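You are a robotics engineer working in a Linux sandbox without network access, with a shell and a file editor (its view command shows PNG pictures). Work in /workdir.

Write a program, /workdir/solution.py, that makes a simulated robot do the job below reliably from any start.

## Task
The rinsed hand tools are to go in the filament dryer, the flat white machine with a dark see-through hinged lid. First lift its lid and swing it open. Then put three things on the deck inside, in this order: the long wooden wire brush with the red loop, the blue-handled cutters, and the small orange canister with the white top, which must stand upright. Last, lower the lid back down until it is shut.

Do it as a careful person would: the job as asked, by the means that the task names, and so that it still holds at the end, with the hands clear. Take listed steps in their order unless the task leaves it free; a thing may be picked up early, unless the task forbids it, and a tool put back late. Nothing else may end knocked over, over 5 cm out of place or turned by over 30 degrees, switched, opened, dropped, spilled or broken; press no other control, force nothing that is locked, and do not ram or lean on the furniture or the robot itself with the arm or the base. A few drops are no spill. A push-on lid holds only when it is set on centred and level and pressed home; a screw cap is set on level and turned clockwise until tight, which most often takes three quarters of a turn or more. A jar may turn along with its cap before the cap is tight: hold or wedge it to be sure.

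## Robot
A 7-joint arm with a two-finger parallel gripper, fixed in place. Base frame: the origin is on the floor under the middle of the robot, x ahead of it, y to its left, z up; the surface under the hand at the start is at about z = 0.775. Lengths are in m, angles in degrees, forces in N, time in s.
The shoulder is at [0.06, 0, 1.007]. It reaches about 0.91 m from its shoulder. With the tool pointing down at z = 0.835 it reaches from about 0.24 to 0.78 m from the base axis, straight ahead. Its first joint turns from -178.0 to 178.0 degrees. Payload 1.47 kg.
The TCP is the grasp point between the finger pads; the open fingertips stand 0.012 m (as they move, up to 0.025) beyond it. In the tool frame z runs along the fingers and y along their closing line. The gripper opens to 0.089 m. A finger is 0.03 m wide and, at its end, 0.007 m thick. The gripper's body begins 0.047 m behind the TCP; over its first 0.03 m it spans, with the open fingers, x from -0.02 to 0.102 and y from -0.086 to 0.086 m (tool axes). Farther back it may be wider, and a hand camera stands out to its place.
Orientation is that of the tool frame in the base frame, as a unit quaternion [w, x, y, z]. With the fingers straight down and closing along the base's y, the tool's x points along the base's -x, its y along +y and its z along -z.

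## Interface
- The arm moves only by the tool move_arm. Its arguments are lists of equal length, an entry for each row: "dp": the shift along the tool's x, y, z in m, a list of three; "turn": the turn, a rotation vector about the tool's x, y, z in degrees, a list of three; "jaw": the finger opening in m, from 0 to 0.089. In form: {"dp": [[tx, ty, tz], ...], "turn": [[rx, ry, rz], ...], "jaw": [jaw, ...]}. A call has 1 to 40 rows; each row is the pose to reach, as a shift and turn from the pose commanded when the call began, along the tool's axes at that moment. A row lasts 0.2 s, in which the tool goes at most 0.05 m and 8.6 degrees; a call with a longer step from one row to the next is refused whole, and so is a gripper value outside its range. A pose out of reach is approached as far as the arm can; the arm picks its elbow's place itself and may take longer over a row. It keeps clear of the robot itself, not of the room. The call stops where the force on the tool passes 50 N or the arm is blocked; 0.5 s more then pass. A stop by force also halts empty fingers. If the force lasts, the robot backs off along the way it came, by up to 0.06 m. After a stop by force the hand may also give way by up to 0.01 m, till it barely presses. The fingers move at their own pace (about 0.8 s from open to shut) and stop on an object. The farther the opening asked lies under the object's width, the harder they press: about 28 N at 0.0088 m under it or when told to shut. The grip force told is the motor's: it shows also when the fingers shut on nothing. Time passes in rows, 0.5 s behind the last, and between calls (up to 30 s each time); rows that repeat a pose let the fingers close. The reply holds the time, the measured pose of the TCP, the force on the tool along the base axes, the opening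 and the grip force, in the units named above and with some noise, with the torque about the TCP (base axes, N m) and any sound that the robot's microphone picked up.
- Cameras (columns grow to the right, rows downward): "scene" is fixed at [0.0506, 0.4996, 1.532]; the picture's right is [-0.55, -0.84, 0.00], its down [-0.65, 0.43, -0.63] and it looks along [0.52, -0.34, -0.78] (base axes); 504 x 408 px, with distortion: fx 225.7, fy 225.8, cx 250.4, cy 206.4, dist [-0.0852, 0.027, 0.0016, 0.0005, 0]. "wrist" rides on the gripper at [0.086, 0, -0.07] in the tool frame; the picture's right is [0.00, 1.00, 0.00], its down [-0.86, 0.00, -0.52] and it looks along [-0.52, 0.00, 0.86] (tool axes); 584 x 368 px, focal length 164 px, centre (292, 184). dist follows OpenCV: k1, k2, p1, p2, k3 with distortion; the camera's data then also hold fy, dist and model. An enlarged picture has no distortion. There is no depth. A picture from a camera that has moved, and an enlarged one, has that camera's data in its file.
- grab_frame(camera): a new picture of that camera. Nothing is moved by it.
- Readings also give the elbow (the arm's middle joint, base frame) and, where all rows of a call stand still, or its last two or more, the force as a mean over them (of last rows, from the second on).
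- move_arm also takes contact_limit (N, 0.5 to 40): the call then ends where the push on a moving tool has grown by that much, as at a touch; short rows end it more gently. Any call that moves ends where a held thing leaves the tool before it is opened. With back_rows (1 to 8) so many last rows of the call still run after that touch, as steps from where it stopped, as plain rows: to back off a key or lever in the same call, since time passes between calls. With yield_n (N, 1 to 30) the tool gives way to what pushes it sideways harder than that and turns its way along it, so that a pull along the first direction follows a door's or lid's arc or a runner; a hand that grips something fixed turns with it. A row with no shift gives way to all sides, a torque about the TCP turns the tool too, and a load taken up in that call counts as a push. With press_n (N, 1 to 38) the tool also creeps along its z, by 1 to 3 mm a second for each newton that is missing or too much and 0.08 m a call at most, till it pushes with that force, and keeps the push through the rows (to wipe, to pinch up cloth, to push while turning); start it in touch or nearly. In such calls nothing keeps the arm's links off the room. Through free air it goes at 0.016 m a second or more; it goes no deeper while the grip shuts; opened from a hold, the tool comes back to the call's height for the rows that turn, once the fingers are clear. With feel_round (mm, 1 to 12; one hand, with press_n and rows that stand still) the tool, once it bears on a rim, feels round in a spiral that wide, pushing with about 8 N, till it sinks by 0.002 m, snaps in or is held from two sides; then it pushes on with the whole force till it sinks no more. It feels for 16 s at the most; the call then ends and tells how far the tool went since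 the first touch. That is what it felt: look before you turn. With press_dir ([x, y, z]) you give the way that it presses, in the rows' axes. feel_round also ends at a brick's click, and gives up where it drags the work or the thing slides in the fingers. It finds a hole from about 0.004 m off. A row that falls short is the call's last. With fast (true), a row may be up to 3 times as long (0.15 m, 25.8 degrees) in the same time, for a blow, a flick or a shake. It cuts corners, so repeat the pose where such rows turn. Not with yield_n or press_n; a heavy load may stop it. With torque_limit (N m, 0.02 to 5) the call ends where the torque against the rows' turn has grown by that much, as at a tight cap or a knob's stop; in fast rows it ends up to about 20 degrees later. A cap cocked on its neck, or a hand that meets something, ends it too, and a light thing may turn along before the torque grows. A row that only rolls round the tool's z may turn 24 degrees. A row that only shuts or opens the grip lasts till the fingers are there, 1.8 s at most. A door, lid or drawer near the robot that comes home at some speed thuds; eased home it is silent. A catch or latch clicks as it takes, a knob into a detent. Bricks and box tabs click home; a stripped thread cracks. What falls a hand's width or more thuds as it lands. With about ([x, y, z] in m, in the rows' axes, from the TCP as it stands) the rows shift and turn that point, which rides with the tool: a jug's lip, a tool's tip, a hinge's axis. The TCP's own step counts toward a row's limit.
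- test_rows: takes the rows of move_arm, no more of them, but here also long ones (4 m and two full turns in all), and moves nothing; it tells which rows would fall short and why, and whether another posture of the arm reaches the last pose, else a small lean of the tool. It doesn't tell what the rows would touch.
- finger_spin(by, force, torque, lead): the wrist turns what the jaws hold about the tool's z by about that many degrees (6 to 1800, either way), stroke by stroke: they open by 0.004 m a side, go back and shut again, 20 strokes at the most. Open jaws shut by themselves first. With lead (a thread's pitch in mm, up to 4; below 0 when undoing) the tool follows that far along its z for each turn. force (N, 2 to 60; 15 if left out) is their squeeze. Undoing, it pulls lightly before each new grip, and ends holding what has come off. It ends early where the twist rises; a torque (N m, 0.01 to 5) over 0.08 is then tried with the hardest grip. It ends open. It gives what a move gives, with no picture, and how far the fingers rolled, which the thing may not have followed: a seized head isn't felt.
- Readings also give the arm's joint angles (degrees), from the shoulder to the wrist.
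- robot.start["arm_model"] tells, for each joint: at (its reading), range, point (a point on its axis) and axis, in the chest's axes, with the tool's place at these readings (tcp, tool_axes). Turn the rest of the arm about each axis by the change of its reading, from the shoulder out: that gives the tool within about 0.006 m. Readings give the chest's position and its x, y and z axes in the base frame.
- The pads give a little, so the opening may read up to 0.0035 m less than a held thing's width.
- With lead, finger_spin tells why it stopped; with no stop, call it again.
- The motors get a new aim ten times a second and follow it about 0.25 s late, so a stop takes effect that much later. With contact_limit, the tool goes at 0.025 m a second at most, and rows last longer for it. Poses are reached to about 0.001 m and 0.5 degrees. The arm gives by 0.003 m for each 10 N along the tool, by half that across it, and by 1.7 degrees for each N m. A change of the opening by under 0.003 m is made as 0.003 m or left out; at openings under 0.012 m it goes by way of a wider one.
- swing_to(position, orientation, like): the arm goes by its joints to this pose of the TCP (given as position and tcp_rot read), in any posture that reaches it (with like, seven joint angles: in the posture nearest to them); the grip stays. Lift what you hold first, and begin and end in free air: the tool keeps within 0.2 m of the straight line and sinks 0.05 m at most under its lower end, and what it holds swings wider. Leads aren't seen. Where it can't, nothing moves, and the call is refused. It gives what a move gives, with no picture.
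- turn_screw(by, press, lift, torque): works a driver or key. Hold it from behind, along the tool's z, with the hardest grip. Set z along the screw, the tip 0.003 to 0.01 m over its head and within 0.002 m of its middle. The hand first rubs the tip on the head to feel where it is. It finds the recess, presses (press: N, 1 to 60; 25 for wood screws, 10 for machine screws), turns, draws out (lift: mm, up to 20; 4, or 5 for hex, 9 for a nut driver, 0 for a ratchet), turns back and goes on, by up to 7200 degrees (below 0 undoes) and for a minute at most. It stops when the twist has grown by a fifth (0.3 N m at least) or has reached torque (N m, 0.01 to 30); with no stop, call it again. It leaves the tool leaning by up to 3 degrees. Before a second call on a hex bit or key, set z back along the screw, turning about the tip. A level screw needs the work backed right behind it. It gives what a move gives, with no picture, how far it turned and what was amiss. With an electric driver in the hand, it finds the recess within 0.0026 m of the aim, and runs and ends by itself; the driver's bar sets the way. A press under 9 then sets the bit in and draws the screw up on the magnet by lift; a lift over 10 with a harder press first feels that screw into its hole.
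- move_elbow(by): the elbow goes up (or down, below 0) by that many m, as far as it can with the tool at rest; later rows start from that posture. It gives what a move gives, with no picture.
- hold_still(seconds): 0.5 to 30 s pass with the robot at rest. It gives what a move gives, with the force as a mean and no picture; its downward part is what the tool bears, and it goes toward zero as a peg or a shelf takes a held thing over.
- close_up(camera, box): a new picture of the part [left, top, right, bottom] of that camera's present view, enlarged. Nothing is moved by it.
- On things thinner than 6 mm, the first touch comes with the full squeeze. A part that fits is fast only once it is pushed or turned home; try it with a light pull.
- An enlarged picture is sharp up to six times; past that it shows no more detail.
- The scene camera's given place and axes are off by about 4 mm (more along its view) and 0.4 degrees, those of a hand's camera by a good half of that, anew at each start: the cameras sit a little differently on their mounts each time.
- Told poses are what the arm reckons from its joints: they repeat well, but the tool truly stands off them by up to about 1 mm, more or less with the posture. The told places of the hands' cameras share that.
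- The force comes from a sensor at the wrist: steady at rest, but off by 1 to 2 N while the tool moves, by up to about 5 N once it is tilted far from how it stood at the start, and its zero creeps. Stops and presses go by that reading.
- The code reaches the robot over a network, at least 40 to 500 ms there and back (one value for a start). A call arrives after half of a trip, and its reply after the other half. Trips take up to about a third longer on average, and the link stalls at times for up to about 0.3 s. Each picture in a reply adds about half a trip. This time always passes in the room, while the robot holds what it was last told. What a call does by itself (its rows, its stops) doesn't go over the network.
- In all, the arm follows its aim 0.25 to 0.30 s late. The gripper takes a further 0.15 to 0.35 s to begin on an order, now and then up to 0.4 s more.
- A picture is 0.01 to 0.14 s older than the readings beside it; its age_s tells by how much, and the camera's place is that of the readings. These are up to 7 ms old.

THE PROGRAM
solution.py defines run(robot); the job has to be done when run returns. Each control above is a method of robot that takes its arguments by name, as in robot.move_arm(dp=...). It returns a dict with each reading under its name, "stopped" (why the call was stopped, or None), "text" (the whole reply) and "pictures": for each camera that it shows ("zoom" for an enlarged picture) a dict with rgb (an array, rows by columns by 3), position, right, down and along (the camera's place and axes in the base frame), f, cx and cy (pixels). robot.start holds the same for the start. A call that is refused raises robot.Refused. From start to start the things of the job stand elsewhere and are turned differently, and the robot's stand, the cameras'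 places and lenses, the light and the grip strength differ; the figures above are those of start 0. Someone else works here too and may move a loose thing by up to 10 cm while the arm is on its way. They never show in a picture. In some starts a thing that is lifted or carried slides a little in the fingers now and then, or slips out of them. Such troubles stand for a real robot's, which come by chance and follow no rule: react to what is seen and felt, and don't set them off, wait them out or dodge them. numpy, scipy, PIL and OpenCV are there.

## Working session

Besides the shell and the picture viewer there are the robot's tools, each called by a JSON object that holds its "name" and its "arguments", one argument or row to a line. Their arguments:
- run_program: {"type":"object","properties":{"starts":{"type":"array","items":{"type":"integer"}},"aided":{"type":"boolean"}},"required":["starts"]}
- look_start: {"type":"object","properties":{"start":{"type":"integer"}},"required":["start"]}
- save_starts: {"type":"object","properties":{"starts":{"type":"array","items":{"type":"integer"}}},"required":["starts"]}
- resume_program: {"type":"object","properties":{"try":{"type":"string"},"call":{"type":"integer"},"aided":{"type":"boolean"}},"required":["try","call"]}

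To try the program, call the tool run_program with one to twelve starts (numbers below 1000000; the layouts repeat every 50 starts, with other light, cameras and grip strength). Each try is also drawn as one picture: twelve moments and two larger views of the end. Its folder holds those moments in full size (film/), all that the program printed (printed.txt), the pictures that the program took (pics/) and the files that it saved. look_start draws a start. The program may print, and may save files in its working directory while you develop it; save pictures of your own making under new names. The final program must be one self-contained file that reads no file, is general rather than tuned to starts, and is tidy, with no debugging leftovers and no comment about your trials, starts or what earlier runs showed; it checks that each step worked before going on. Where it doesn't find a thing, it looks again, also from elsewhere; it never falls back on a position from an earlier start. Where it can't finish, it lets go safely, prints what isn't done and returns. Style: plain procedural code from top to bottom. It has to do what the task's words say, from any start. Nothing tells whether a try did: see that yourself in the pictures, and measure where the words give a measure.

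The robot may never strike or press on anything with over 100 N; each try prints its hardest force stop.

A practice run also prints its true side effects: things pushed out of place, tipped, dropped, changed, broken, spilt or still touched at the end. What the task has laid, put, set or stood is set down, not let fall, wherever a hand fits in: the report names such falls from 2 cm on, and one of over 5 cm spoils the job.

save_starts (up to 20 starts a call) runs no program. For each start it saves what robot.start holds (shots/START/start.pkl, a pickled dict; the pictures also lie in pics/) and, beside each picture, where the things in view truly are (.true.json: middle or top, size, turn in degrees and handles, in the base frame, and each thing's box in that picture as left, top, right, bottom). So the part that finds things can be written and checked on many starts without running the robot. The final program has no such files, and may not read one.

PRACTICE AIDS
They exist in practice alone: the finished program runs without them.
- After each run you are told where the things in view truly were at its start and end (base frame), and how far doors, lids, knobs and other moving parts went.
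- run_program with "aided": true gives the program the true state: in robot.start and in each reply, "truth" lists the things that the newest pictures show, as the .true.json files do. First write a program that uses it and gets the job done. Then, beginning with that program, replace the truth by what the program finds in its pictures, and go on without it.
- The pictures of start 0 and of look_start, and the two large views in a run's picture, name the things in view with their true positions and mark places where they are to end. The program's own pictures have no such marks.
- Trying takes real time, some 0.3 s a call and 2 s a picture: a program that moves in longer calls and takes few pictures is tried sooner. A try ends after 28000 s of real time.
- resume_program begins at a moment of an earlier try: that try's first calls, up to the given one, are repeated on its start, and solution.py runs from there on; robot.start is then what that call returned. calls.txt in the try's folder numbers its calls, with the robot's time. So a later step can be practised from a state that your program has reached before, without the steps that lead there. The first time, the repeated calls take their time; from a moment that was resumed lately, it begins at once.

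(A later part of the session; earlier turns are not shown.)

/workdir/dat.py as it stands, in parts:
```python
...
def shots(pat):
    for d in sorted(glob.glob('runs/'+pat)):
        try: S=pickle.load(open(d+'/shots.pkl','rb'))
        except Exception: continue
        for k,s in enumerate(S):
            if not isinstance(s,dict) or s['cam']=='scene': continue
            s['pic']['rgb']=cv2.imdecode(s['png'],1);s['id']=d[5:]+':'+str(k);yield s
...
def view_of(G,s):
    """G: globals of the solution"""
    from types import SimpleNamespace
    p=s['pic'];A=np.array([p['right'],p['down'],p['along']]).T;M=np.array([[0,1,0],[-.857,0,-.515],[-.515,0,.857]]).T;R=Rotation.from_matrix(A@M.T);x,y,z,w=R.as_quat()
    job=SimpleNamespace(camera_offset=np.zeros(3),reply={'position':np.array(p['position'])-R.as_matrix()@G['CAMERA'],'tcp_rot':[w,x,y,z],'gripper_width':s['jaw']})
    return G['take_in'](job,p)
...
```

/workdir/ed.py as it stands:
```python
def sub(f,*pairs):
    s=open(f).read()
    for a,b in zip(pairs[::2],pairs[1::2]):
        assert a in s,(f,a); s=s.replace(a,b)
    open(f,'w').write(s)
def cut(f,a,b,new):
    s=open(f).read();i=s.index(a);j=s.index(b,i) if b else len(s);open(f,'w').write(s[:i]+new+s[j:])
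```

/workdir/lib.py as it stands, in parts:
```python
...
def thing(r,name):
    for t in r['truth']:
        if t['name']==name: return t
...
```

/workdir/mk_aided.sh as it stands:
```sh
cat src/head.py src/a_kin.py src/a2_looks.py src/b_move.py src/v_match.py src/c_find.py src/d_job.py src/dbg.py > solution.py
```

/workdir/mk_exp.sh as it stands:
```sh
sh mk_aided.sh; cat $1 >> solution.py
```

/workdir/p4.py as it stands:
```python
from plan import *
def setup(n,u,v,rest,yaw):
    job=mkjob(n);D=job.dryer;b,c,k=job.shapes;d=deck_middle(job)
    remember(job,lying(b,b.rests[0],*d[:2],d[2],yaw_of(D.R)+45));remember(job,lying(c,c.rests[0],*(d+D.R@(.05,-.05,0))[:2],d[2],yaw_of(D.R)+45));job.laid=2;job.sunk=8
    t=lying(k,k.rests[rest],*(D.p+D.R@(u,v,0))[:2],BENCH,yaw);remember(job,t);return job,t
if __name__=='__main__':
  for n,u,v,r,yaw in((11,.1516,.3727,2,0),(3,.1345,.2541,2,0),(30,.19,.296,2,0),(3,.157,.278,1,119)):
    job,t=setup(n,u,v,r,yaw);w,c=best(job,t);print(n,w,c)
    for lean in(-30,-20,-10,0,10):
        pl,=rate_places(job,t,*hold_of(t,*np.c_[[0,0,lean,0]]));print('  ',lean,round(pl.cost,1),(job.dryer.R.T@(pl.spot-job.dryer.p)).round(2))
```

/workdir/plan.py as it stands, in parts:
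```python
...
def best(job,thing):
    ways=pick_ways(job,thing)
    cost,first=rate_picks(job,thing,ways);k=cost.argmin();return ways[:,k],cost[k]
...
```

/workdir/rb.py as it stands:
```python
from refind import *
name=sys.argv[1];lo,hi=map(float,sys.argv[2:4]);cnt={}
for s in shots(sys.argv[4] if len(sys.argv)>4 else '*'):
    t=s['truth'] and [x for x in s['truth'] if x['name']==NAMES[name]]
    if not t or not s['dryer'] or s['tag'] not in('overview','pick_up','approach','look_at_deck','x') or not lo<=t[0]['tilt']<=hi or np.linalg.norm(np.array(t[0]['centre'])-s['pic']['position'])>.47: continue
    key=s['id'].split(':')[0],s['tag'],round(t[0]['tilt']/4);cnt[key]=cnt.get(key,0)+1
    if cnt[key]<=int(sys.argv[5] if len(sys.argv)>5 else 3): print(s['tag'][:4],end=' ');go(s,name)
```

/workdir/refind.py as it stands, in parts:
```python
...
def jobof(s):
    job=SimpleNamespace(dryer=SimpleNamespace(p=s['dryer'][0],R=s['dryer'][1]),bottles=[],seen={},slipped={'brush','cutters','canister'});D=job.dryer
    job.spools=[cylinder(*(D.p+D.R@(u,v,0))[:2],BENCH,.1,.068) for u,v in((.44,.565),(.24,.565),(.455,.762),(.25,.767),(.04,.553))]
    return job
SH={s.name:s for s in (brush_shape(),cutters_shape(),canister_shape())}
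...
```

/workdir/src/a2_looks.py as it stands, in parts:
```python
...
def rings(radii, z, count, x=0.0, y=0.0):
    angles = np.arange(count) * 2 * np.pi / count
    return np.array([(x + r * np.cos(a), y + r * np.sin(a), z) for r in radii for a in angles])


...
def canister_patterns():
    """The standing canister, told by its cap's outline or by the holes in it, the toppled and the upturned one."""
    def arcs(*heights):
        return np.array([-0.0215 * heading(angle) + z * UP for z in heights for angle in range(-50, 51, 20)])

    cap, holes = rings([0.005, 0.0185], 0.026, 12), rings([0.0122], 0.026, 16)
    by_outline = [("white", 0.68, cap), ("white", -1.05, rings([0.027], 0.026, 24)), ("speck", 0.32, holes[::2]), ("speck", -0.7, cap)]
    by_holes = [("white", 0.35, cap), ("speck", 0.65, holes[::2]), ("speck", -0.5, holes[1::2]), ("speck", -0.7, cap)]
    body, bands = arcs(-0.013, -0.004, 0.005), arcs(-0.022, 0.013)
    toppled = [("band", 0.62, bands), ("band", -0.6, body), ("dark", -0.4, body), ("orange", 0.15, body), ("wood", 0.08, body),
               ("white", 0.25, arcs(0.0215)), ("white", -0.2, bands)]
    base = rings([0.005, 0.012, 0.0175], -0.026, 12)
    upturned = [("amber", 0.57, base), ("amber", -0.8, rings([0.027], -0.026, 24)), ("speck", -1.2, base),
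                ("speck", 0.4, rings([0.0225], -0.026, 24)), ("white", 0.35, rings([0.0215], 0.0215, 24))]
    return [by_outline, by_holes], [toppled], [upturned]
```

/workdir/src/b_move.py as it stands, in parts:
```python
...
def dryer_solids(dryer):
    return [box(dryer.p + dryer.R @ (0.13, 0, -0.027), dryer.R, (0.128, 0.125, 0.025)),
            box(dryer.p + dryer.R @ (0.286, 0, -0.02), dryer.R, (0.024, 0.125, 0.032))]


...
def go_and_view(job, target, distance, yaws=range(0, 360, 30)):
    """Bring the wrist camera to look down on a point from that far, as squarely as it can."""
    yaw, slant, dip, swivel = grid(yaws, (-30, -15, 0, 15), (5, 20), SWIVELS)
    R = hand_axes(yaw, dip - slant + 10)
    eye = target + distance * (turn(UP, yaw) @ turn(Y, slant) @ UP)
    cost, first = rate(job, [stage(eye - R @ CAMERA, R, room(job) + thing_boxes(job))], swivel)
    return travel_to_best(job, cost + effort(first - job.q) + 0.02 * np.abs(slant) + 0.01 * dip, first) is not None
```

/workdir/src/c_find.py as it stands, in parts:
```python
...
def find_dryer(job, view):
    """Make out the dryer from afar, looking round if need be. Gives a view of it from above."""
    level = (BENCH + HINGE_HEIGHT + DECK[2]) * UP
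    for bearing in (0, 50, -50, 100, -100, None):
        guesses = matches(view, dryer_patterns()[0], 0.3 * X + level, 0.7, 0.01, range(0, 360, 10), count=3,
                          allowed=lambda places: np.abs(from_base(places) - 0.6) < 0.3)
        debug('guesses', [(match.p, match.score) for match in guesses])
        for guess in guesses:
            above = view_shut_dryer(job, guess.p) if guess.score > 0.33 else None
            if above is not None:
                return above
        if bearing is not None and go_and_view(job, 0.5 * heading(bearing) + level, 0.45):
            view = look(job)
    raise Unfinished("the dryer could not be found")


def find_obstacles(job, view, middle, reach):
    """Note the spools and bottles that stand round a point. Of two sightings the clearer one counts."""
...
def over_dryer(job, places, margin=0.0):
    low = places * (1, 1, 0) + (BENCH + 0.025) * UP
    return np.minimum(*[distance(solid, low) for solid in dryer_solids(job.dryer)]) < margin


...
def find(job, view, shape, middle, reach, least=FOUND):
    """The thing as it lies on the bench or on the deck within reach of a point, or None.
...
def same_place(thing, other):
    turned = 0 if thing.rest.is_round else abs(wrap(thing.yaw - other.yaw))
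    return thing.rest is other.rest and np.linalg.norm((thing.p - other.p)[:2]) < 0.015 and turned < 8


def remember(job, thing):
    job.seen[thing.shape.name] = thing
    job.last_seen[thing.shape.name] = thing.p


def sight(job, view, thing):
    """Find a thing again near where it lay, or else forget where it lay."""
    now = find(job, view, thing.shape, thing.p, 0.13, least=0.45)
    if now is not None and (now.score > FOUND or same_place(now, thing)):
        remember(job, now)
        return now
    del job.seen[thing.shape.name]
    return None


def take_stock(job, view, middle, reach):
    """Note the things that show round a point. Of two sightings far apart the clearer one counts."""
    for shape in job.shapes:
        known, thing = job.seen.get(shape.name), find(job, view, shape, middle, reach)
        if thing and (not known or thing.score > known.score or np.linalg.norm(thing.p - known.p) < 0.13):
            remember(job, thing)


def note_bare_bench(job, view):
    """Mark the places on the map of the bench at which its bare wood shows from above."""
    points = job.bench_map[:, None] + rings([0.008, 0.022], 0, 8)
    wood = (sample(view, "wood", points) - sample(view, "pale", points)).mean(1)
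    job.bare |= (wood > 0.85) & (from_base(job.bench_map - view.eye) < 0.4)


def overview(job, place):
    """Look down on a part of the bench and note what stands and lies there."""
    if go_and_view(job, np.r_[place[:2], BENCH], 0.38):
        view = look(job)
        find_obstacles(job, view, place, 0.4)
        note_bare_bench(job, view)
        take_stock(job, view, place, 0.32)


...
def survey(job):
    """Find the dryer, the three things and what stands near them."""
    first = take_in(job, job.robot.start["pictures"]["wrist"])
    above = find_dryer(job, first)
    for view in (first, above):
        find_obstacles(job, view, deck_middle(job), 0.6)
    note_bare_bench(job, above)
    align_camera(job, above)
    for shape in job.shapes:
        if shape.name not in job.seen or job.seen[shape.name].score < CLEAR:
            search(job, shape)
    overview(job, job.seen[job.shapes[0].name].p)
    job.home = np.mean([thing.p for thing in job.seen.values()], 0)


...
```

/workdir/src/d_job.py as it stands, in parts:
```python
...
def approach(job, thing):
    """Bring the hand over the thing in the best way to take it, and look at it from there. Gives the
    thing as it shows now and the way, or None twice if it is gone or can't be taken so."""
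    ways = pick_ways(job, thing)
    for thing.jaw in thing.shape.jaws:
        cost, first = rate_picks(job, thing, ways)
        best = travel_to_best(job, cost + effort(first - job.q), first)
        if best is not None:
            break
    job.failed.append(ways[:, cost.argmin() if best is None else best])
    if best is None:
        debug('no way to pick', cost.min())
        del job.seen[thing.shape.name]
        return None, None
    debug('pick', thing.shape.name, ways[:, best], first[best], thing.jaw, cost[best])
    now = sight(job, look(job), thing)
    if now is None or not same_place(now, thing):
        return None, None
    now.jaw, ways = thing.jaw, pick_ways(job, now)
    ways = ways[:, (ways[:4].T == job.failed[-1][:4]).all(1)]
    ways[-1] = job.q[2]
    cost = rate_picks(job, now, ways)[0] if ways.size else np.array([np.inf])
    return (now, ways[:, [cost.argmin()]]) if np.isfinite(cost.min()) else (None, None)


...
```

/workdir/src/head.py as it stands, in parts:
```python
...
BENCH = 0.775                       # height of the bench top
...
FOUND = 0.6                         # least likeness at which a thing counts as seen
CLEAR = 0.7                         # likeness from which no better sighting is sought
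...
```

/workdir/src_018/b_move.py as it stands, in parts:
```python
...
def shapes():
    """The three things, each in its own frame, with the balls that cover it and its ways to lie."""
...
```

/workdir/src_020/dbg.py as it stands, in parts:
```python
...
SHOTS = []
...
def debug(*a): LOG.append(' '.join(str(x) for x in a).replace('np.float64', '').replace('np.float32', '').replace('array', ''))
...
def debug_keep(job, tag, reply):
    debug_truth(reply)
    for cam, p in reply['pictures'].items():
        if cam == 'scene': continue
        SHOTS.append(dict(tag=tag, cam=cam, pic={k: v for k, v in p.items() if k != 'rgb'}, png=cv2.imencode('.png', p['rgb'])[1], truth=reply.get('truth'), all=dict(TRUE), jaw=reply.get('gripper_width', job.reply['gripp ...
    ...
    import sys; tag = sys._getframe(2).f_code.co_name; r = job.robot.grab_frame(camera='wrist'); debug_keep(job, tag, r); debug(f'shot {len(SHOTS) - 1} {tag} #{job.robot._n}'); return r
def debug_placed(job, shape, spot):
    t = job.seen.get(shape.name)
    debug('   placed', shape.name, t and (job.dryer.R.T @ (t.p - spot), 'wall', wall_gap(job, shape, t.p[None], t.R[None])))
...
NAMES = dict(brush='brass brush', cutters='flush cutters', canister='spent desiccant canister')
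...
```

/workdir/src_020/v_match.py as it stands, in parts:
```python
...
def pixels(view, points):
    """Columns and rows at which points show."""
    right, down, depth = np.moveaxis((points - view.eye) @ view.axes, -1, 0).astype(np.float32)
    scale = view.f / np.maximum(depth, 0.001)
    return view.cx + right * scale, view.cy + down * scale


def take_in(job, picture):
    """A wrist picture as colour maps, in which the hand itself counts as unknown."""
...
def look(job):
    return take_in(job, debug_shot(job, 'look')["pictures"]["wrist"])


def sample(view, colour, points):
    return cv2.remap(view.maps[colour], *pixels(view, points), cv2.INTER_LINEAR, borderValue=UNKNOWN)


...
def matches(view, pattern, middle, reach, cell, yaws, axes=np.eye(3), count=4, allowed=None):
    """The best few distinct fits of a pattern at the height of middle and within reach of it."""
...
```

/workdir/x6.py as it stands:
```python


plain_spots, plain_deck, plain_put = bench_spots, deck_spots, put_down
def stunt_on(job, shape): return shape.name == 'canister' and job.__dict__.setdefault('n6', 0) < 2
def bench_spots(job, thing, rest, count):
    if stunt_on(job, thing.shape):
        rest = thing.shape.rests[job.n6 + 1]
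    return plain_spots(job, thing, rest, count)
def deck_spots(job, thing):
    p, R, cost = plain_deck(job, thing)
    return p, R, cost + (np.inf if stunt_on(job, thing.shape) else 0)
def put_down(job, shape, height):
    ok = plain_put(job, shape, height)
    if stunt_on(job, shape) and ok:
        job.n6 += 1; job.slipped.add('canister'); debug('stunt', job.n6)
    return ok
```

```bash
cd /workdir && python3 - <<'E'
from ed import *
cut('src/a2_looks.py','    toppled = [("band", 0.62','    base = rings(',
'''    banded = [("band", 0.62, bands), ("band", -0.6, body), ("white", 0.25, arcs(0.0215)), ("white", -0.2, bands)]
    label_down = banded + [("dark", -0.4, body), ("orange", 0.15, body), ("wood", 0.08, body)]
    label_up = banded + [("dark", -0.4, arcs(-0.015)), ("pale", 0.23, body)]
''')
sub('src/a2_looks.py','[by_outline, by_holes], [toppled], [upturned]','[by_outline, by_holes], [label_down, label_up], [upturned]')
sub('src/v_match.py','''def sample(view''','''def look_closer(job, view, place):
    """An enlarged picture of the part of the present view that lies round a point."""
    half = np.array([view.cx, view.cy]) / 2.2
    middle = np.clip(pixels(view, place), half, 2 * np.array([view.cx, view.cy]) - half)
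    frame = np.r_[middle - half, middle + half].astype(int).tolist()
    return take_in(job, debug_zoom(job, frame)["pictures"]["zoom"])


def sample(view''')
sub('src/c_find.py','''def overview(job, place):
    """Look down on a part of the bench and note what stands and lies there."""
    if go_and_view(job, np.r_[place[:2], BENCH], 0.38):
        view = look(job)
        find_obstacles(job, view, place, 0.4)
        note_bare_bench(job, view)
        take_stock(job, view, place, 0.32)
''','''def clearly_seen(job, shape):
    return shape.name in job.seen and job.seen[shape.name].score > CLEAR


def overview(job, place, sought):
    """Look down on a part of the bench and note what stands and lies there. Look closer if the
    sought thing doesn't show clearly."""
    place = np.r_[place[:2], BENCH]
    if go_and_view(job, place, 0.38):
        view = look(job)
        find_obstacles(job, view, place, 0.4)
        note_bare_bench(job, view)
        take_stock(job, view, place, 0.32)
        if not clearly_seen(job, sought):
            take_stock(job, look_closer(job, view, place), place, 0.25)
''','''        overview(job, place)
        if shape.name in job.seen and job.seen[shape.name].score > CLEAR:
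''','''        overview(job, place, shape)
        if clearly_seen(job, shape):
''','''could not be found")
    return job.seen[shape.name]
''','''could not be found")
''','''        if shape.name not in job.seen or job.seen[shape.name].score < CLEAR:
''','''        if not clearly_seen(job, shape):
''','overview(job, job.seen[job.shapes[0].name].p)','overview(job, job.seen[job.shapes[0].name].p, job.shapes[0])')
sub('src/dbg.py','def debug_placed','''def debug_zoom(job, frame):
    r = job.robot.close_up(camera='wrist', box=frame); debug_keep(job, 'zoom', r); debug(f'shot {len(SHOTS) - 1} zoom #{job.robot._n}'); return r
def debug_placed''')
E
sh mk_aided.sh; python3 rb.py canister 60 120 '02[35]*' 4 | cut -c1-190
```

```text
over 80:24  0.90 rest 1 at [ 0.1987  0.3062 -0.03  ] yaw 41 | true [ 0.1944  0.3072 -0.03  ] tilt 88 ERR 4mm 41deg || 0:0.37 1:0.90 2:0.45 0.5s
appr 80:25  0.64 rest 1 at [ 0.1919  0.305  -0.03  ] yaw 41 | true [ 0.1944  0.3072 -0.03  ] tilt 88 ERR 3mm 41deg || 0:0.43 1:0.64 2:0.35 0.4s
over 103:19  0.93 rest 1 at [ 0.2026  0.2907 -0.03  ] yaw 108 | true [ 0.2     0.2948 -0.03  ] tilt 88 ERR 5mm 108deg || 0:0.50 1:0.93 2:0.41 0.5s
appr 103:20  0.83 rest 1 at [ 0.201   0.2921 -0.03  ] yaw 111 | true [ 0.2     0.2948 -0.03  ] tilt 88 ERR 3mm 111deg || 0:0.46 1:0.83 2:0.40 0.4s
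over 103:21  0.86 rest 1 at [ 0.1937  0.261  -0.03  ] yaw 120 | true [ 0.191   0.2643 -0.03  ] tilt 88 ERR 4mm 120deg || 0:0.48 1:0.86 2:0.39 0.6s
over 103:22  0.75 rest 1 at [ 0.1929  0.262  -0.03  ] yaw 119 | true [ 0.191   0.2643 -0.03  ] tilt 88 ERR 3mm 119deg || 0:0.45 1:0.75 2:0.33 0.6s
over 103:23  0.84 rest 1 at [ 0.1914  0.2619 -0.03  ] yaw 118 | true [ 0.191   0.2643 -0.03  ] tilt 88 ERR 2mm 118deg || 0:0.54 1:0.84 2:0.44 0.6s
appr 103:26  0.86 rest 1 at [ 0.1913  0.2627 -0.03  ] yaw 120 | true [ 0.191   0.2643 -0.03  ] tilt 88 ERR 2mm 120deg || 0:0.50 1:0.86 2:0.55 0.5s
appr 103:41  0.76 rest 1 at [ 0.1831  0.2985 -0.03  ] yaw 124 | true [ 0.1823  0.2996 -0.03  ] tilt 88 ERR 1mm 124deg || 0:0.39 1:0.76 2:0.30 0.4s
over 111:16  0.63 rest 1 at [ 0.1417  0.3675 -0.03  ] yaw -14 | true [ 0.1438  0.3678 -0.03  ] tilt 88 ERR 2mm -14deg || 0:0.40 1:0.63 2:0.46 0.4s
over 111:17  0.61 rest 2 at [ 0.1475  0.3671 -0.026 ] yaw 0 | true [ 0.1438  0.3678 -0.03  ] tilt 88 ERR 4mm 0deg || 0:0.44 1:0.50 2:0.61 0.4s
over 111:18  0.43 rest 0 at [ 0.1573  0.3462 -0.026 ] yaw 0 | true [ 0.1438  0.3678 -0.03  ] tilt 88 ERR 25mm 0deg || 0:0.43 1:0.42 2:0.35 0.4s
over 111:19  0.50 rest 1 at [ 0.1496  0.3734 -0.03  ] yaw -7 | true [ 0.1438  0.3678 -0.03  ] tilt 88 ERR 8mm -7deg || 0:0.35 1:0.50 2:0.45 0.4s
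appr 111:24  0.74 rest 1 at [ 0.1434  0.3681 -0.03  ] yaw -17 | true [ 0.1438  0.3678 -0.03  ] tilt 88 ERR 0mm -17deg || 0:0.60 1:0.74 2:0.59 0.4s
appr 111:49  0.54 rest 1 at [ 0.1757  0.3378 -0.03  ] yaw -15 | true [ 0.1752  0.337  -0.03  ] tilt 88 ERR 1mm -15deg || 0:0.39 1:0.54 2:0.29 0.3s
over 125:19  0.71 rest 1 at [ 0.2855  0.2695 -0.03  ] yaw 60 | true [ 0.2838  0.2683 -0.03  ] tilt 88 ERR 2mm 60deg || 0:0.48 1:0.71 2:0.45 0.4s
appr 125:20  0.74 rest 1 at [ 0.2848  0.268  -0.03  ] yaw 59 | true [ 0.2838  0.2683 -0.03  ] tilt 88 ERR 1mm 59deg || 0:0.42 1:0.74 2:0.27 0.4s
over 125:29  0.71 rest 1 at [ 0.283  0.292 -0.03 ] yaw 60 | true [ 0.2848  0.2963 -0.03  ] tilt 88 ERR 5mm 60deg || 0:0.48 1:0.71 2:0.41 0.4s
appr 125:30  0.55 rest 0 at [ 0.2987  0.3256 -0.026 ] yaw 0 | true [ 0.2848  0.2963 -0.03  ] tilt 88 ERR 32mm 0deg || 0:0.55 1:0.45 2:0.41 0.4s
over 125:31  0.65 rest 1 at [ 0.2833  0.2992 -0.03  ] yaw 59 | true [ 0.2848  0.2963 -0.03  ] tilt 88 ERR 3mm 59deg || 0:0.44 1:0.65 2:0.43 0.4s
over 125:32  0.63 rest 1 at [ 0.2841  0.2984 -0.03  ] yaw 59 | true [ 0.2848  0.2963 -0.03  ] tilt 88 ERR 2mm 59deg || 0:0.40 1:0.63 2:0.45 0.4s
appr 125:39  0.87 rest 1 at [ 0.2858  0.2946 -0.03  ] yaw 61 | true [ 0.2848  0.2963 -0.03  ] tilt 88 ERR 2mm 61deg || 0:0.41 1:0.87 2:0.41 0.4s
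over 130:19  0.71 rest 1 at [ 0.1443  0.2788 -0.03  ] yaw 31 | true [ 0.1428  0.2789 -0.03  ] tilt 88 ERR 2mm 31deg || 0:0.50 1:0.71 2:0.29 0.5s
over 130:20  0.53 rest 1 at [ 0.1419  0.2797 -0.03  ] yaw 29 | true [ 0.1428  0.2789 -0.03  ] tilt 88 ERR 1mm 29deg || 0:0.39 1:0.53 2:0.30 0.5s
over 130:21  0.64 rest 1 at [ 0.1429  0.2793 -0.03  ] yaw 32 | true [ 0.1428  0.2789 -0.03  ] tilt 88 ERR 0mm 32deg || 0:0.39 1:0.64 2:0.31 0.5s
over 130:22  0.45 rest 0 at [ 0.1352  0.2613 -0.026 ] yaw 0 | true [ 0.1428  0.2789 -0.03  ] tilt 88 ERR 19mm 0deg || 0:0.45 1:0.44 2:0.27 0.5s
```

```bash
cd /workdir && python3 - <<'E'
from ed import *
cut('src/c_find.py','def sight(','def take_stock','''def sight(job, thing):
    """Find a thing again near where it lay, or else forget where it lay."""
    view = look(job)
    now = find(job, view, thing.shape, thing.p, 0.13, 0.45)
    if now is None or now.score < CLEAR:
        now = find(job, look_closer(job, view, thing.p), thing.shape, thing.p, 0.13, now.score if now else 0.45) or now
    if now is not None and (now.score > FOUND or same_place(now, thing)):
        remember(job, now)
        return now
    del job.seen[thing.shape.name]
    return None


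''')
sub('src/d_job.py','sight(job, look(job), thing)','sight(job, thing)')
E
sh mk_aided.sh; cat > fp.py <<'E'
from refind import *
k=SH['canister'];rest=k.rests[1];out=[]
for i,s in enumerate(shots('02[13]*')):
    if i%4!=int(sys.argv[1]) or not s['dryer']: continue
    job=jobof(s);v=view_of(G,s);t=s['all'].get(NAMES['canister'])
    mid=v.eye+v.axes[:,2]*(v.eye[2]-.8)/max(-v.axes[2,2],.7)
    for floor in (BENCH,.83):
        for j,pat in enumerate(rest.patterns):
            m=matches(v,pat,np.r_[mid[:2],floor+.022],.3,.003,range(0,360,6),rest.axes,count=2,allowed=lambda p:over_dryer(job,p)==(floor>BENCH))
            for x in m[:1]: out.append((round(float(x.score),2),j,s['id'],s['tag'],floor,t and (round(float(np.linalg.norm((x.p-t['centre'])[:2])),3),t['tilt']),(job.dryer.R.T@(x.p-job.dryer.p))[:2].round(2)))
out.sort(key=lambda x:-x[0])
for o in out[:12]:print(o)
E
(timeout 500 python3 fp.py 0 > /tmp/a & timeout 500 python3 fp.py 1 > /tmp/b; wait; cat /tmp/a /tmp/b)
```

```text
(0.62, 1, '023_start132:17', 'approach', 0.775, (0.267, 0), array([0.26, 0.08]))
(0.61, 1, '021_start73:7', 'overview', 0.775, (0.336, 0), array([0.26, 0.1 ]))
(0.6, 1, '021_start78:8', 'overview', 0.775, (0.237, 0), array([0.26, 0.1 ]))
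(0.6, 1, '021_start84:8', 'overview', 0.775, (0.233, 0), array([0.26, 0.1 ]))
(0.6, 1, '023_start132:13', 'overview', 0.775, (0.25, 0), array([0.26, 0.1 ]))
(0.59, 1, '023_start64:12', 'overview', 0.775, (0.169, 0), array([0.26, 0.09]))
(0.59, 1, '023_start80:10', 'overview', 0.775, (0.241, 0), array([0.26, 0.1 ]))
(0.59, 1, '023_start82:8', 'overview', 0.775, (0.218, 0), array([0.28, 0.12]))
(0.58, 1, '023_start132:9', 'approach', 0.775, (0.272, 0), array([0.26, 0.07]))
(0.57, 1, '021_start50:10', 'look_at_deck', 0.775, (0.225, 0), array([0.26, 0.1 ]))
(0.57, 1, '021_start78:8', 'overview', 0.83, (0.231, 0), array([0.3 , 0.13]))
(0.57, 1, '023_start80:26', 'overview', 0.775, (0.217, 180), array([0.26, 0.09]))
(0.67, 1, '021_start22:16', 'approach', 0.775, (0.262, 0), array([0.26, 0.11]))
(0.66, 1, '023_start132:10', 'glance_at_deck', 0.775, (0.276, 0), array([0.26, 0.07]))
(0.63, 1, '023_start67:4', 'overview', 0.775, (0.278, 0), array([0.28, 0.12]))
(0.62, 1, '023_start81:14', 'approach', 0.775, (0.151, 0), array([0.26, 0.08]))
(0.6, 1, '021_start50:7', 'overview', 0.775, (0.226, 0), array([0.26, 0.1 ]))
(0.59, 1, '021_start76:7', 'overview', 0.775, (0.126, 0), array([0.26, 0.1 ]))
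(0.58, 1, '021_start78:17', 'look_at_deck', 0.775, (0.18, 1), array([0.26, 0.1 ]))
(0.58, 1, '021_start84:17', 'look_at_deck', 0.775, (0.232, 0), array([0.26, 0.1 ]))
(0.58, 1, '023_start64:17', 'look_at_deck', 0.775, (0.163, 0), array([0.26, 0.1 ]))
(0.58, 1, '023_start68:7', 'overview', 0.775, (0.233, 0), array([0.26, 0.1 ]))
(0.58, 1, '023_start68:7', 'overview', 0.83, (0.205, 0), array([0.31, 0.13]))
(0.58, 1, '023_start80:67', 'overview', 0.775, (0.212, 180), array([0.26, 0.1 ]))
```

```bash
cd /workdir && python3 - <<'E'
from ed import *
sub('src/a2_looks.py','[("dark", -0.4, arcs(-0.015)), ("pale", 0.23, body)]','[("band", 0.2, bands), ("pale", 0.1, body), ("white", -0.2, arcs(-0.034, 0.034))]')
sub('src/b_move.py','(0.286, 0, -0.02), dryer.R, (0.024, 0.125, 0.032)','(0.283, 0, -0.02), dryer.R, (0.027, 0.125, 0.032)')
E
sh mk_aided.sh; (timeout 500 python3 fp.py 1 > /tmp/b & python3 rb.py canister 60 120 '025*1[03][03]' 4 | cut -c1-190 > /tmp/a; wait; cat /tmp/a /tmp/b)
```

```text
over 103:19  0.98 rest 1 at [ 0.2023  0.291  -0.03  ] yaw 107 | true [ 0.2     0.2948 -0.03  ] tilt 88 ERR 4mm 107deg || 0:0.50 1:0.98 2:0.41 0.5s
appr 103:20  0.85 rest 1 at [ 0.201   0.2921 -0.03  ] yaw 111 | true [ 0.2     0.2948 -0.03  ] tilt 88 ERR 3mm 111deg || 0:0.46 1:0.85 2:0.40 0.5s
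over 103:21  0.87 rest 1 at [ 0.1921  0.2616 -0.03  ] yaw 119 | true [ 0.191   0.2643 -0.03  ] tilt 88 ERR 3mm 119deg || 0:0.48 1:0.87 2:0.39 0.5s
over 103:22  0.73 rest 1 at [ 0.1929  0.262  -0.03  ] yaw 119 | true [ 0.191   0.2643 -0.03  ] tilt 88 ERR 3mm 119deg || 0:0.45 1:0.73 2:0.33 0.5s
over 103:23  0.87 rest 1 at [ 0.1914  0.2618 -0.03  ] yaw 118 | true [ 0.191   0.2643 -0.03  ] tilt 88 ERR 3mm 118deg || 0:0.54 1:0.87 2:0.44 0.6s
appr 103:26  0.89 rest 1 at [ 0.1914  0.2627 -0.03  ] yaw 120 | true [ 0.191   0.2643 -0.03  ] tilt 88 ERR 2mm 120deg || 0:0.50 1:0.89 2:0.55 0.5s
appr 103:41  0.79 rest 1 at [ 0.1831  0.2985 -0.03  ] yaw 124 | true [ 0.1823  0.2996 -0.03  ] tilt 88 ERR 1mm 124deg || 0:0.39 1:0.79 2:0.30 0.4s
over 130:19  0.69 rest 1 at [ 0.1443  0.2786 -0.03  ] yaw 32 | true [ 0.1428  0.2789 -0.03  ] tilt 88 ERR 1mm 32deg || 0:0.50 1:0.69 2:0.29 0.5s
over 130:20  0.44 rest 1 at [ 0.144  0.279 -0.03 ] yaw 31 | true [ 0.1428  0.2789 -0.03  ] tilt 88 ERR 1mm 31deg || 0:0.39 1:0.44 2:0.30 0.5s
over 130:21  0.61 rest 1 at [ 0.1431  0.2802 -0.03  ] yaw 32 | true [ 0.1428  0.2789 -0.03  ] tilt 88 ERR 1mm 32deg || 0:0.39 1:0.61 2:0.31 0.5s
over 130:22  0.45 rest 0 at [ 0.1352  0.2613 -0.026 ] yaw 0 | true [ 0.1428  0.2789 -0.03  ] tilt 88 ERR 19mm 0deg || 0:0.45 1:0.33 2:0.27 0.4s
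(0.62, 1, '021_start80:10', 'approach', 0.775, (0.33, 0), array([0.41, 0.51]))
(0.58, 1, '023_start80:11', 'approach', 0.775, (0.249, 0), array([0.4 , 0.51]))
(0.57, 1, '023_start132:14', 'approach', 0.775, (0.344, 0), array([0.4 , 0.51]))
(0.56, 1, '021_start50:3', 'overview', 0.775, (0.244, 0), array([0.39, 0.5 ]))
(0.56, 1, '021_start73:4', 'overview', 0.775, (0.418, 0), array([0.4 , 0.73]))
(0.56, 1, '021_start82:14', 'approach', 0.775, (0.336, 0), array([0.4 , 0.66]))
(0.56, 1, '023_start67:4', 'overview', 0.775, (0.441, 0), array([0.4 , 0.73]))
(0.55, 1, '021_start84:9', 'approach', 0.775, (0.258, 0), array([0.4, 0.5]))
(0.55, 0, '023_start85:4', 'overview', 0.775, (0.492, 0), array([0.42, 0.74]))
(0.54, 0, '023_start80:63', 'overview', 0.775, (0.443, 180), array([0.43, 0.67]))
(0.53, 0, '023_start64:9', 'approach', 0.775, (0.565, 0), array([0.43, 0.68]))
(0.53, 1, '023_start64:9', 'approach', 0.775, (0.53, 0), array([0.39, 0.67]))
```

```bash
cd /workdir && sh mk_exp.sh x6.py; python3 -c "import solution"
```

```text
(no output)
```

{"name": "run_program", "arguments": {
  "starts": [130,103,111,136],
  "aided": true
}}

```text
start 130: the program ran to its end; ended at 320 s after 163 calls; force stops 0; side effects: none; picture: runs/027_start130/film.png
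truly, at the start (base frame, m): filament dryer lid middle [0.339, -0.466, 0.888], turned to -0.0 degrees (shut 0.0, open 100.0); brass brush middle [0.825, -0.268, 0.788], turned -45.0 degrees; flush cutters middle [0.708, -0.409, 0.78], turned -88.0 degrees; spent desiccant canister middle [0.562, -0.303, 0.801], turned 81.0 degrees
truly, at the end (base frame, m): filament dryer lid middle [0.209, -0.336, 0.972], turned to 86.5 degrees (shut 0.0, open 100.0); brass brush middle [0.34, -0.469, 0.839], turned 91.0 degrees; filament dryer deck top [0.337, -0.464, 0.829], turned 45.0 degrees; flush cutters middle [0.352, -0.429, 0.834], turned -119.0 degrees; spent desiccant canister middle [0.562, -0.303, 0.801], turned 81.0 degrees; isopropyl bottle cap middle [0.534, -0.092, 0.928], turned 46.0 degrees; isopropyl bottle middle [0.534, -0.092, 0.854], turned 46.0 degrees; flush cutters handle middle [0.361, -0.376, 0.835], turned to -0.0 degrees (shut 0.0, open 19.0); grey filament spool middle [0.662, -0.006, 0.808], turned -55.0 degrees; filament dryer start button middle [0.515, -0.503, 0.819], slid to -0.0 (shut 0.0, open 0.004); filament dryer plug middle [0.283, -0.269, 0.83], turned -51.0 degrees; red filament spool middle [0.813, -0.139, 0.808], turned -57.0 degrees; filament dryer middle [0.351, -0.477, 0.81], turned 45.0 degrees
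truly, parts that move: filament dryer lid turns from 0 (shut) to 100 (open) degrees: -0 at the start, -0 to 89 on the way, 86.5 at the end; filament dryer heat dial turns from 0 (shut) to 120 (open) degrees: 0 at the start, 0 to 0 on the way, 0 at the end; filament dryer power switch turns from 0 (shut) to 44 (open) degrees: -0 at the start, -0 to -0 on the way, -0 at the end; winder take up turntable turns from 0 (shut) to 360 (open) degrees: -0 at the start, -0 to -0 on the way, -0 at the end; spool winder crank turns from 0 (shut) to 360 (open) degrees: -0 at the start, -0 to -0 on the way, -0 at the end; flush cutters handle turns from 0 (shut) to 19 (open) degrees: -0 at the start, -0 to -0 on the way, -0 at the end; filament dryer start button slides from 0 (shut) to 4 (open) mm: -0 at the start, -0 to -0 on the way, -0 at the end
Not done (the canister could not be brought to the deck): canister not laid, lid not shut

start 103: the program ran to its end; ended at 268 s after 132 calls; force stops 0; side effects: none; picture: runs/027_start103/film.png
truly, at the start (base frame, m): filament dryer lid middle [0.537, 0.268, 0.888], turned to -0.0 degrees (shut 0.0, open 100.0); brass brush middle [0.339, 0.755, 0.788], turned 45.0 degrees; flush cutters middle [0.409, 0.442, 0.78], turned -153.0 degrees; spent desiccant canister middle [0.485, 0.609, 0.801], turned -38.0 degrees
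truly, at the end (base frame, m): filament dryer lid middle [0.404, 0.136, 0.971], turned to 88.2 degrees (shut 0.0, open 100.0); brass brush middle [0.539, 0.275, 0.84], turned -180.0 degrees; filament dryer deck top [0.535, 0.266, 0.829], turned 135.0 degrees; flush cutters middle [0.573, 0.244, 0.834], turned 165.0 degrees; spent desiccant canister middle [0.485, 0.609, 0.801], turned -38.0 degrees; filament dryer start button middle [0.574, 0.444, 0.819], slid to -0.0 (shut 0.0, open 0.004); isopropyl bottle cap middle [0.163, 0.463, 0.928], turned 136.0 degrees; isopropyl bottle middle [0.163, 0.463, 0.854], turned 136.0 degrees; red filament spool middle [0.21, 0.742, 0.808], turned 33.0 degrees; yellow filament spool middle [0.357, 0.885, 0.808], turned 6.0 degrees; filament dryer heat dial middle [0.672, 0.352, 0.823], turned to 0.0 degrees (shut 0.0, open 120.0); filament dryer middle [0.548, 0.28, 0.81], turned 135.0 degrees; grey filament spool middle [0.077, 0.591, 0.808], turned 35.0 degrees; flush cutters handle middle [0.627, 0.247, 0.833], turned to -0.0 degrees (shut 0.0, open 19.0)
truly, parts that move: filament dryer lid turns from 0 (shut) to 100 (open) degrees: -0 at the start, -0 to 89.5 on the way, 88.2 at the end; winder take up turntable turns from 0 (shut) to 360 (open) degrees: -0 at the start, -0 to -0 on the way, -0 at the end; spool winder crank turns from 0 (shut) to 360 (open) degrees: -0 at the start, -0 to -0 on the way, -0 at the end; filament dryer heat dial turns from 0 (shut) to 120 (open) degrees: 0 at the start, 0 to 0 on the way, 0 at the end; filament dryer power switch turns from 0 (shut) to 44 (open) degrees: -0 at the start, -0 to -0 on the way, -0 at the end; flush cutters handle turns from 0 (shut) to 19 (open) degrees: -0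 at the start, -0 to -0 on the way, -0 at the end; filament dryer start button slides from 0 (shut) to 4 (open) mm: -0 at the start, -0 to -0 on the way, -0 at the end
Not done (the canister could not be brought to the deck): canister not laid, lid not shut

start 111: the program ran to its end; ended at 315 s after 149 calls; force stops 0; side effects: none; picture: runs/027_start111/film.png
truly, at the start (base frame, m): filament dryer lid middle [0.466, 0.268, 0.888], turned to -0.0 degrees (shut 0.0, open 100.0); brass brush middle [0.269, 0.755, 0.788], turned 45.0 degrees; flush cutters middle [0.253, 0.534, 0.78], turned 169.0 degrees; spent desiccant canister middle [0.455, 0.544, 0.801], turned 55.0 degrees
truly, at the end (base frame, m): filament dryer lid middle [0.336, 0.136, 0.972], turned to 87.1 degrees (shut 0.0, open 100.0); brass brush middle [0.458, 0.272, 0.84], turned -178.0 degrees; filament dryer deck top [0.464, 0.265, 0.829], turned 135.0 degrees; flush cutters middle [0.539, 0.306, 0.832], turned 32.0 degrees; spent desiccant canister middle [0.455, 0.544, 0.801], turned 55.0 degrees; filament dryer start button middle [0.503, 0.443, 0.819], slid to -0.0 (shut 0.0, open 0.004); filament dryer heat dial middle [0.6, 0.352, 0.823], turned to 0.0 degrees (shut 0.0, open 120.0); flush cutters handle middle [0.505, 0.264, 0.834], turned to -0.0 degrees (shut 0.0, open 19.0); filament dryer middle [0.478, 0.279, 0.81], turned 135.0 degrees; untrimmed phone stand middle [0.7, 0.389, 0.815], turned 135.0 degrees; isopropyl bottle cap middle [0.093, 0.463, 0.928], turned 136.0 degrees; isopropyl bottle middle [0.093, 0.463, 0.854], turned 136.0 degrees
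truly, parts that move: filament dryer lid turns from 0 (shut) to 100 (open) degrees: -0 at the start, -0 to 89.3 on the way, 87.1 at the end; winder take up turntable turns from 0 (shut) to 360 (open) degrees: -0 at the start, -0 to -0 on the way, -0 at the end; spool winder crank turns from 0 (shut) to 360 (open) degrees: -0 at the start, -0 to -0 on the way, -0 at the end; filament dryer heat dial turns from 0 (shut) to 120 (open) degrees: 0 at the start, 0 to 0 on the way, 0 at the end; filament dryer power switch turns from 0 (shut) to 44 (open) degrees: -0 at the start, -0 to -0 on the way, -0 at the end; flush cutters handle turns from 0 (shut) to 19 (open) degrees: -0 at the start, -0 to -0 on the way, -0 at the end; filament dryer start button slides from 0 (shut) to 4 (open) mm: -0 at the start, -0 to -0 on the way, -0 at the end
Not done (the canister could not be brought to the deck): canister not laid, lid not shut

start 136: the program ran to its end; ended at 299 s after 148 calls; force stops 0; side effects: none; picture: runs/027_start136/film.png
truly, at the start (base frame, m): filament dryer lid middle [0.502, 0.304, 0.888], turned to -0.0 degrees (shut 0.0, open 100.0); brass brush middle [0.304, 0.79, 0.788], turned 45.0 degrees; flush cutters middle [0.572, 0.628, 0.78], turned -107.0 degrees; spent desiccant canister middle [0.407, 0.514, 0.801], turned -25.0 degrees; isopropyl bottle cap middle [0.128, 0.498, 0.928], turned 136.0 degrees; isopropyl bottle middle [0.128, 0.498, 0.854], turned 136.0 degrees
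truly, at the end (base frame, m): filament dryer lid middle [0.368, 0.17, 0.971], turned to 89.0 degrees (shut 0.0, open 100.0); brass brush middle [0.497, 0.314, 0.84], turned -179.0 degrees; filament dryer deck top [0.5, 0.301, 0.829], turned 135.0 degrees; flush cutters middle [0.534, 0.284, 0.834], turned 153.0 degrees; spent desiccant canister middle [0.407, 0.514, 0.801], turned -25.0 degrees; isopropyl bottle cap middle [0.128, 0.498, 0.928], turned 136.0 degrees; filament dryer start button middle [0.538, 0.479, 0.818], slid to -0.0 (shut 0.0, open 0.004); isopropyl bottle middle [0.128, 0.498, 0.854], turned 136.0 degrees; filament dryer plug middle [0.304, 0.247, 0.83], turned 39.0 degrees; filament dryer middle [0.513, 0.315, 0.81], turned 135.0 degrees; red filament spool middle [0.175, 0.778, 0.808], turned 33.0 degrees; grey filament spool middle [0.042, 0.627, 0.808], turned 35.0 degrees
truly, parts that move: filament dryer lid turns from 0 (shut) to 100 (open) degrees: -0 at the start, -0 to 89.2 on the way, 89 at the end; filament dryer start button slides from 0 (shut) to 4 (open) mm: -0 at the start, -0 to -0 on the way, -0 at the end; filament dryer heat dial turns from 0 (shut) to 120 (open) degrees: 0 at the start, 0 to 0 on the way, 0 at the end; filament dryer power switch turns from 0 (shut) to 44 (open) degrees: -0 at the start, -0 to -0 on the way, -0 at the end; winder take up turntable turns from 0 (shut) to 360 (open) degrees: -0 at the start, -0 to -0 on the way, -0 at the end; spool winder crank turns from 0 (shut) to 360 (open) degrees: -0 at the start, -0 to -0 on the way, -0 at the end; flush cutters handle turns from 0 (shut) to 19 (open) degrees: -0 at the start, -0 to -0 on the way, -0 at the end
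Not done (the canister could not be brought to the deck): canister not laid, lid not shut
```

```bash
cd /workdir && sh lg.sh 027
```

```text
== runs/027_start103 Not done (the canister could not be brought to the deck): ca
| H | bru 2,0,20,-10,0,-30,-40 c6.3 w13 drawn13 low3 | bru 0,0,30,0,0,0,-20 c0.6 w16 low0 off1 wall28 | cut 0,0,10,0,0,0,-20 c3.0 w12 low8 off3 wall16 no way to pick inf no way to pick inf no way to pick inf no way to pick inf no way to pick inf no way to pick inf no way to pick inf no way to pick inf no way to pick inf no way to pick inf no way to pick inf no way to pick inf no way to pick inf no way to pick inf no way to pick inf no way to pick inf no way to pick inf no way to pick inf no way to pick inf no way to pick inf no way to pick inf
== runs/027_start111 Not done (the canister could not be brought to the deck): ca
| H | bru 2,0,20,-5,0,0,-60 c4.5 w26 drawn24 low0 | bru 0,0,30,-5,0,0,-40 c0.8 w0 FAILED#55 z0.8063 | bru 1,0,40,-10,0,0,-80 c2.1 w16 low3 off7 wall34 | cut 3,0,10,0,0,0,0 c1.3 w12 low-2 off2 wall19 no way to pick inf no way to pick inf no way to pick inf no way to pick inf no way to pick inf no way to pick inf no way to pick inf no way to pick inf no way to pick inf no way to pick inf no way to pick inf no way to pick inf no way to pick inf no way to pick inf no way to pick inf no way to pick inf no way to pick inf no way to pick inf no way to pick inf no way to pick inf
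== runs/027_start130 Not done (the canister could not be brought to the deck): ca
| H | cut 0,0,10,0,0,0,-40 c5.9 w12 low0 | bru 2,0,30,-10,0,0,-60 c5.1 w14 drawn14 low1 | bru 0,0,30,-10,0,0,-60 c1.4 w16 low-1 off4 wall31 | cut 3,180,30,0,0,0,-80 c2.3 w11 low1 off4 wall26 no way to pick inf no way to pick inf no way to pick inf no way to pick inf no way to pick inf no way to pick inf no way to pick inf no way to pick inf no way to pick inf no way to pick inf no way to pick inf no way to pick inf no way to pick inf no way to pick inf no way to pick inf no way to pick inf no way to pick inf no way to pick inf no way to pick inf no way to pick inf
== runs/027_start136 Not done (the canister could not be brought to the deck): ca
| H | bru 2,0,40,-10,0,0,-80 c5.3 w14 drawn14 low0 | bru 0,0,30,-10,0,0,-80 c1.6 w16 low0 off3 wall28 | cut 3,0,30,5,0,0,-60 c3.8 w12 low-1 off2 wall23 no way to pick inf no way to pick inf no way to pick inf no way to pick inf no way to pick inf no way to pick inf no way to pick inf no way to pick inf no way to pick inf no way to pick inf no way to pick inf no way to pick inf no way to pick inf no way to pick inf no way to pick inf no way to pick inf no way to pick inf no way to pick inf no way to pick inf no way to pick inf no way to pick inf
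```

```bash
cd /workdir && cat >> x6.py <<'E'
plain_hold = hold_of
def hold_of(thing, *way):
    if thing.shape.name == 'canister' and thing.rest is thing.shape.rests[0]:
        thing = copy(thing); thing.yaw += 180
    return plain_hold(thing, *way)
E
sh mk_exp.sh x6.py; python3 - <<'E'
from p4 import *
job,t=setup(30,.19,.296,0,0);print(best(job,t))
job,t=setup(11,.19,.296,1,30);job.n6=1;print(best(job,t))
E
```

```text
(array([  4.,   0., -30.,   0.,   0.,   0.,   0.]), np.float64(6.178889408088789))
(array([  0., 180., -30.,   0.,   0.,   0.,   0.]), np.float64(5.975387125931597))
```

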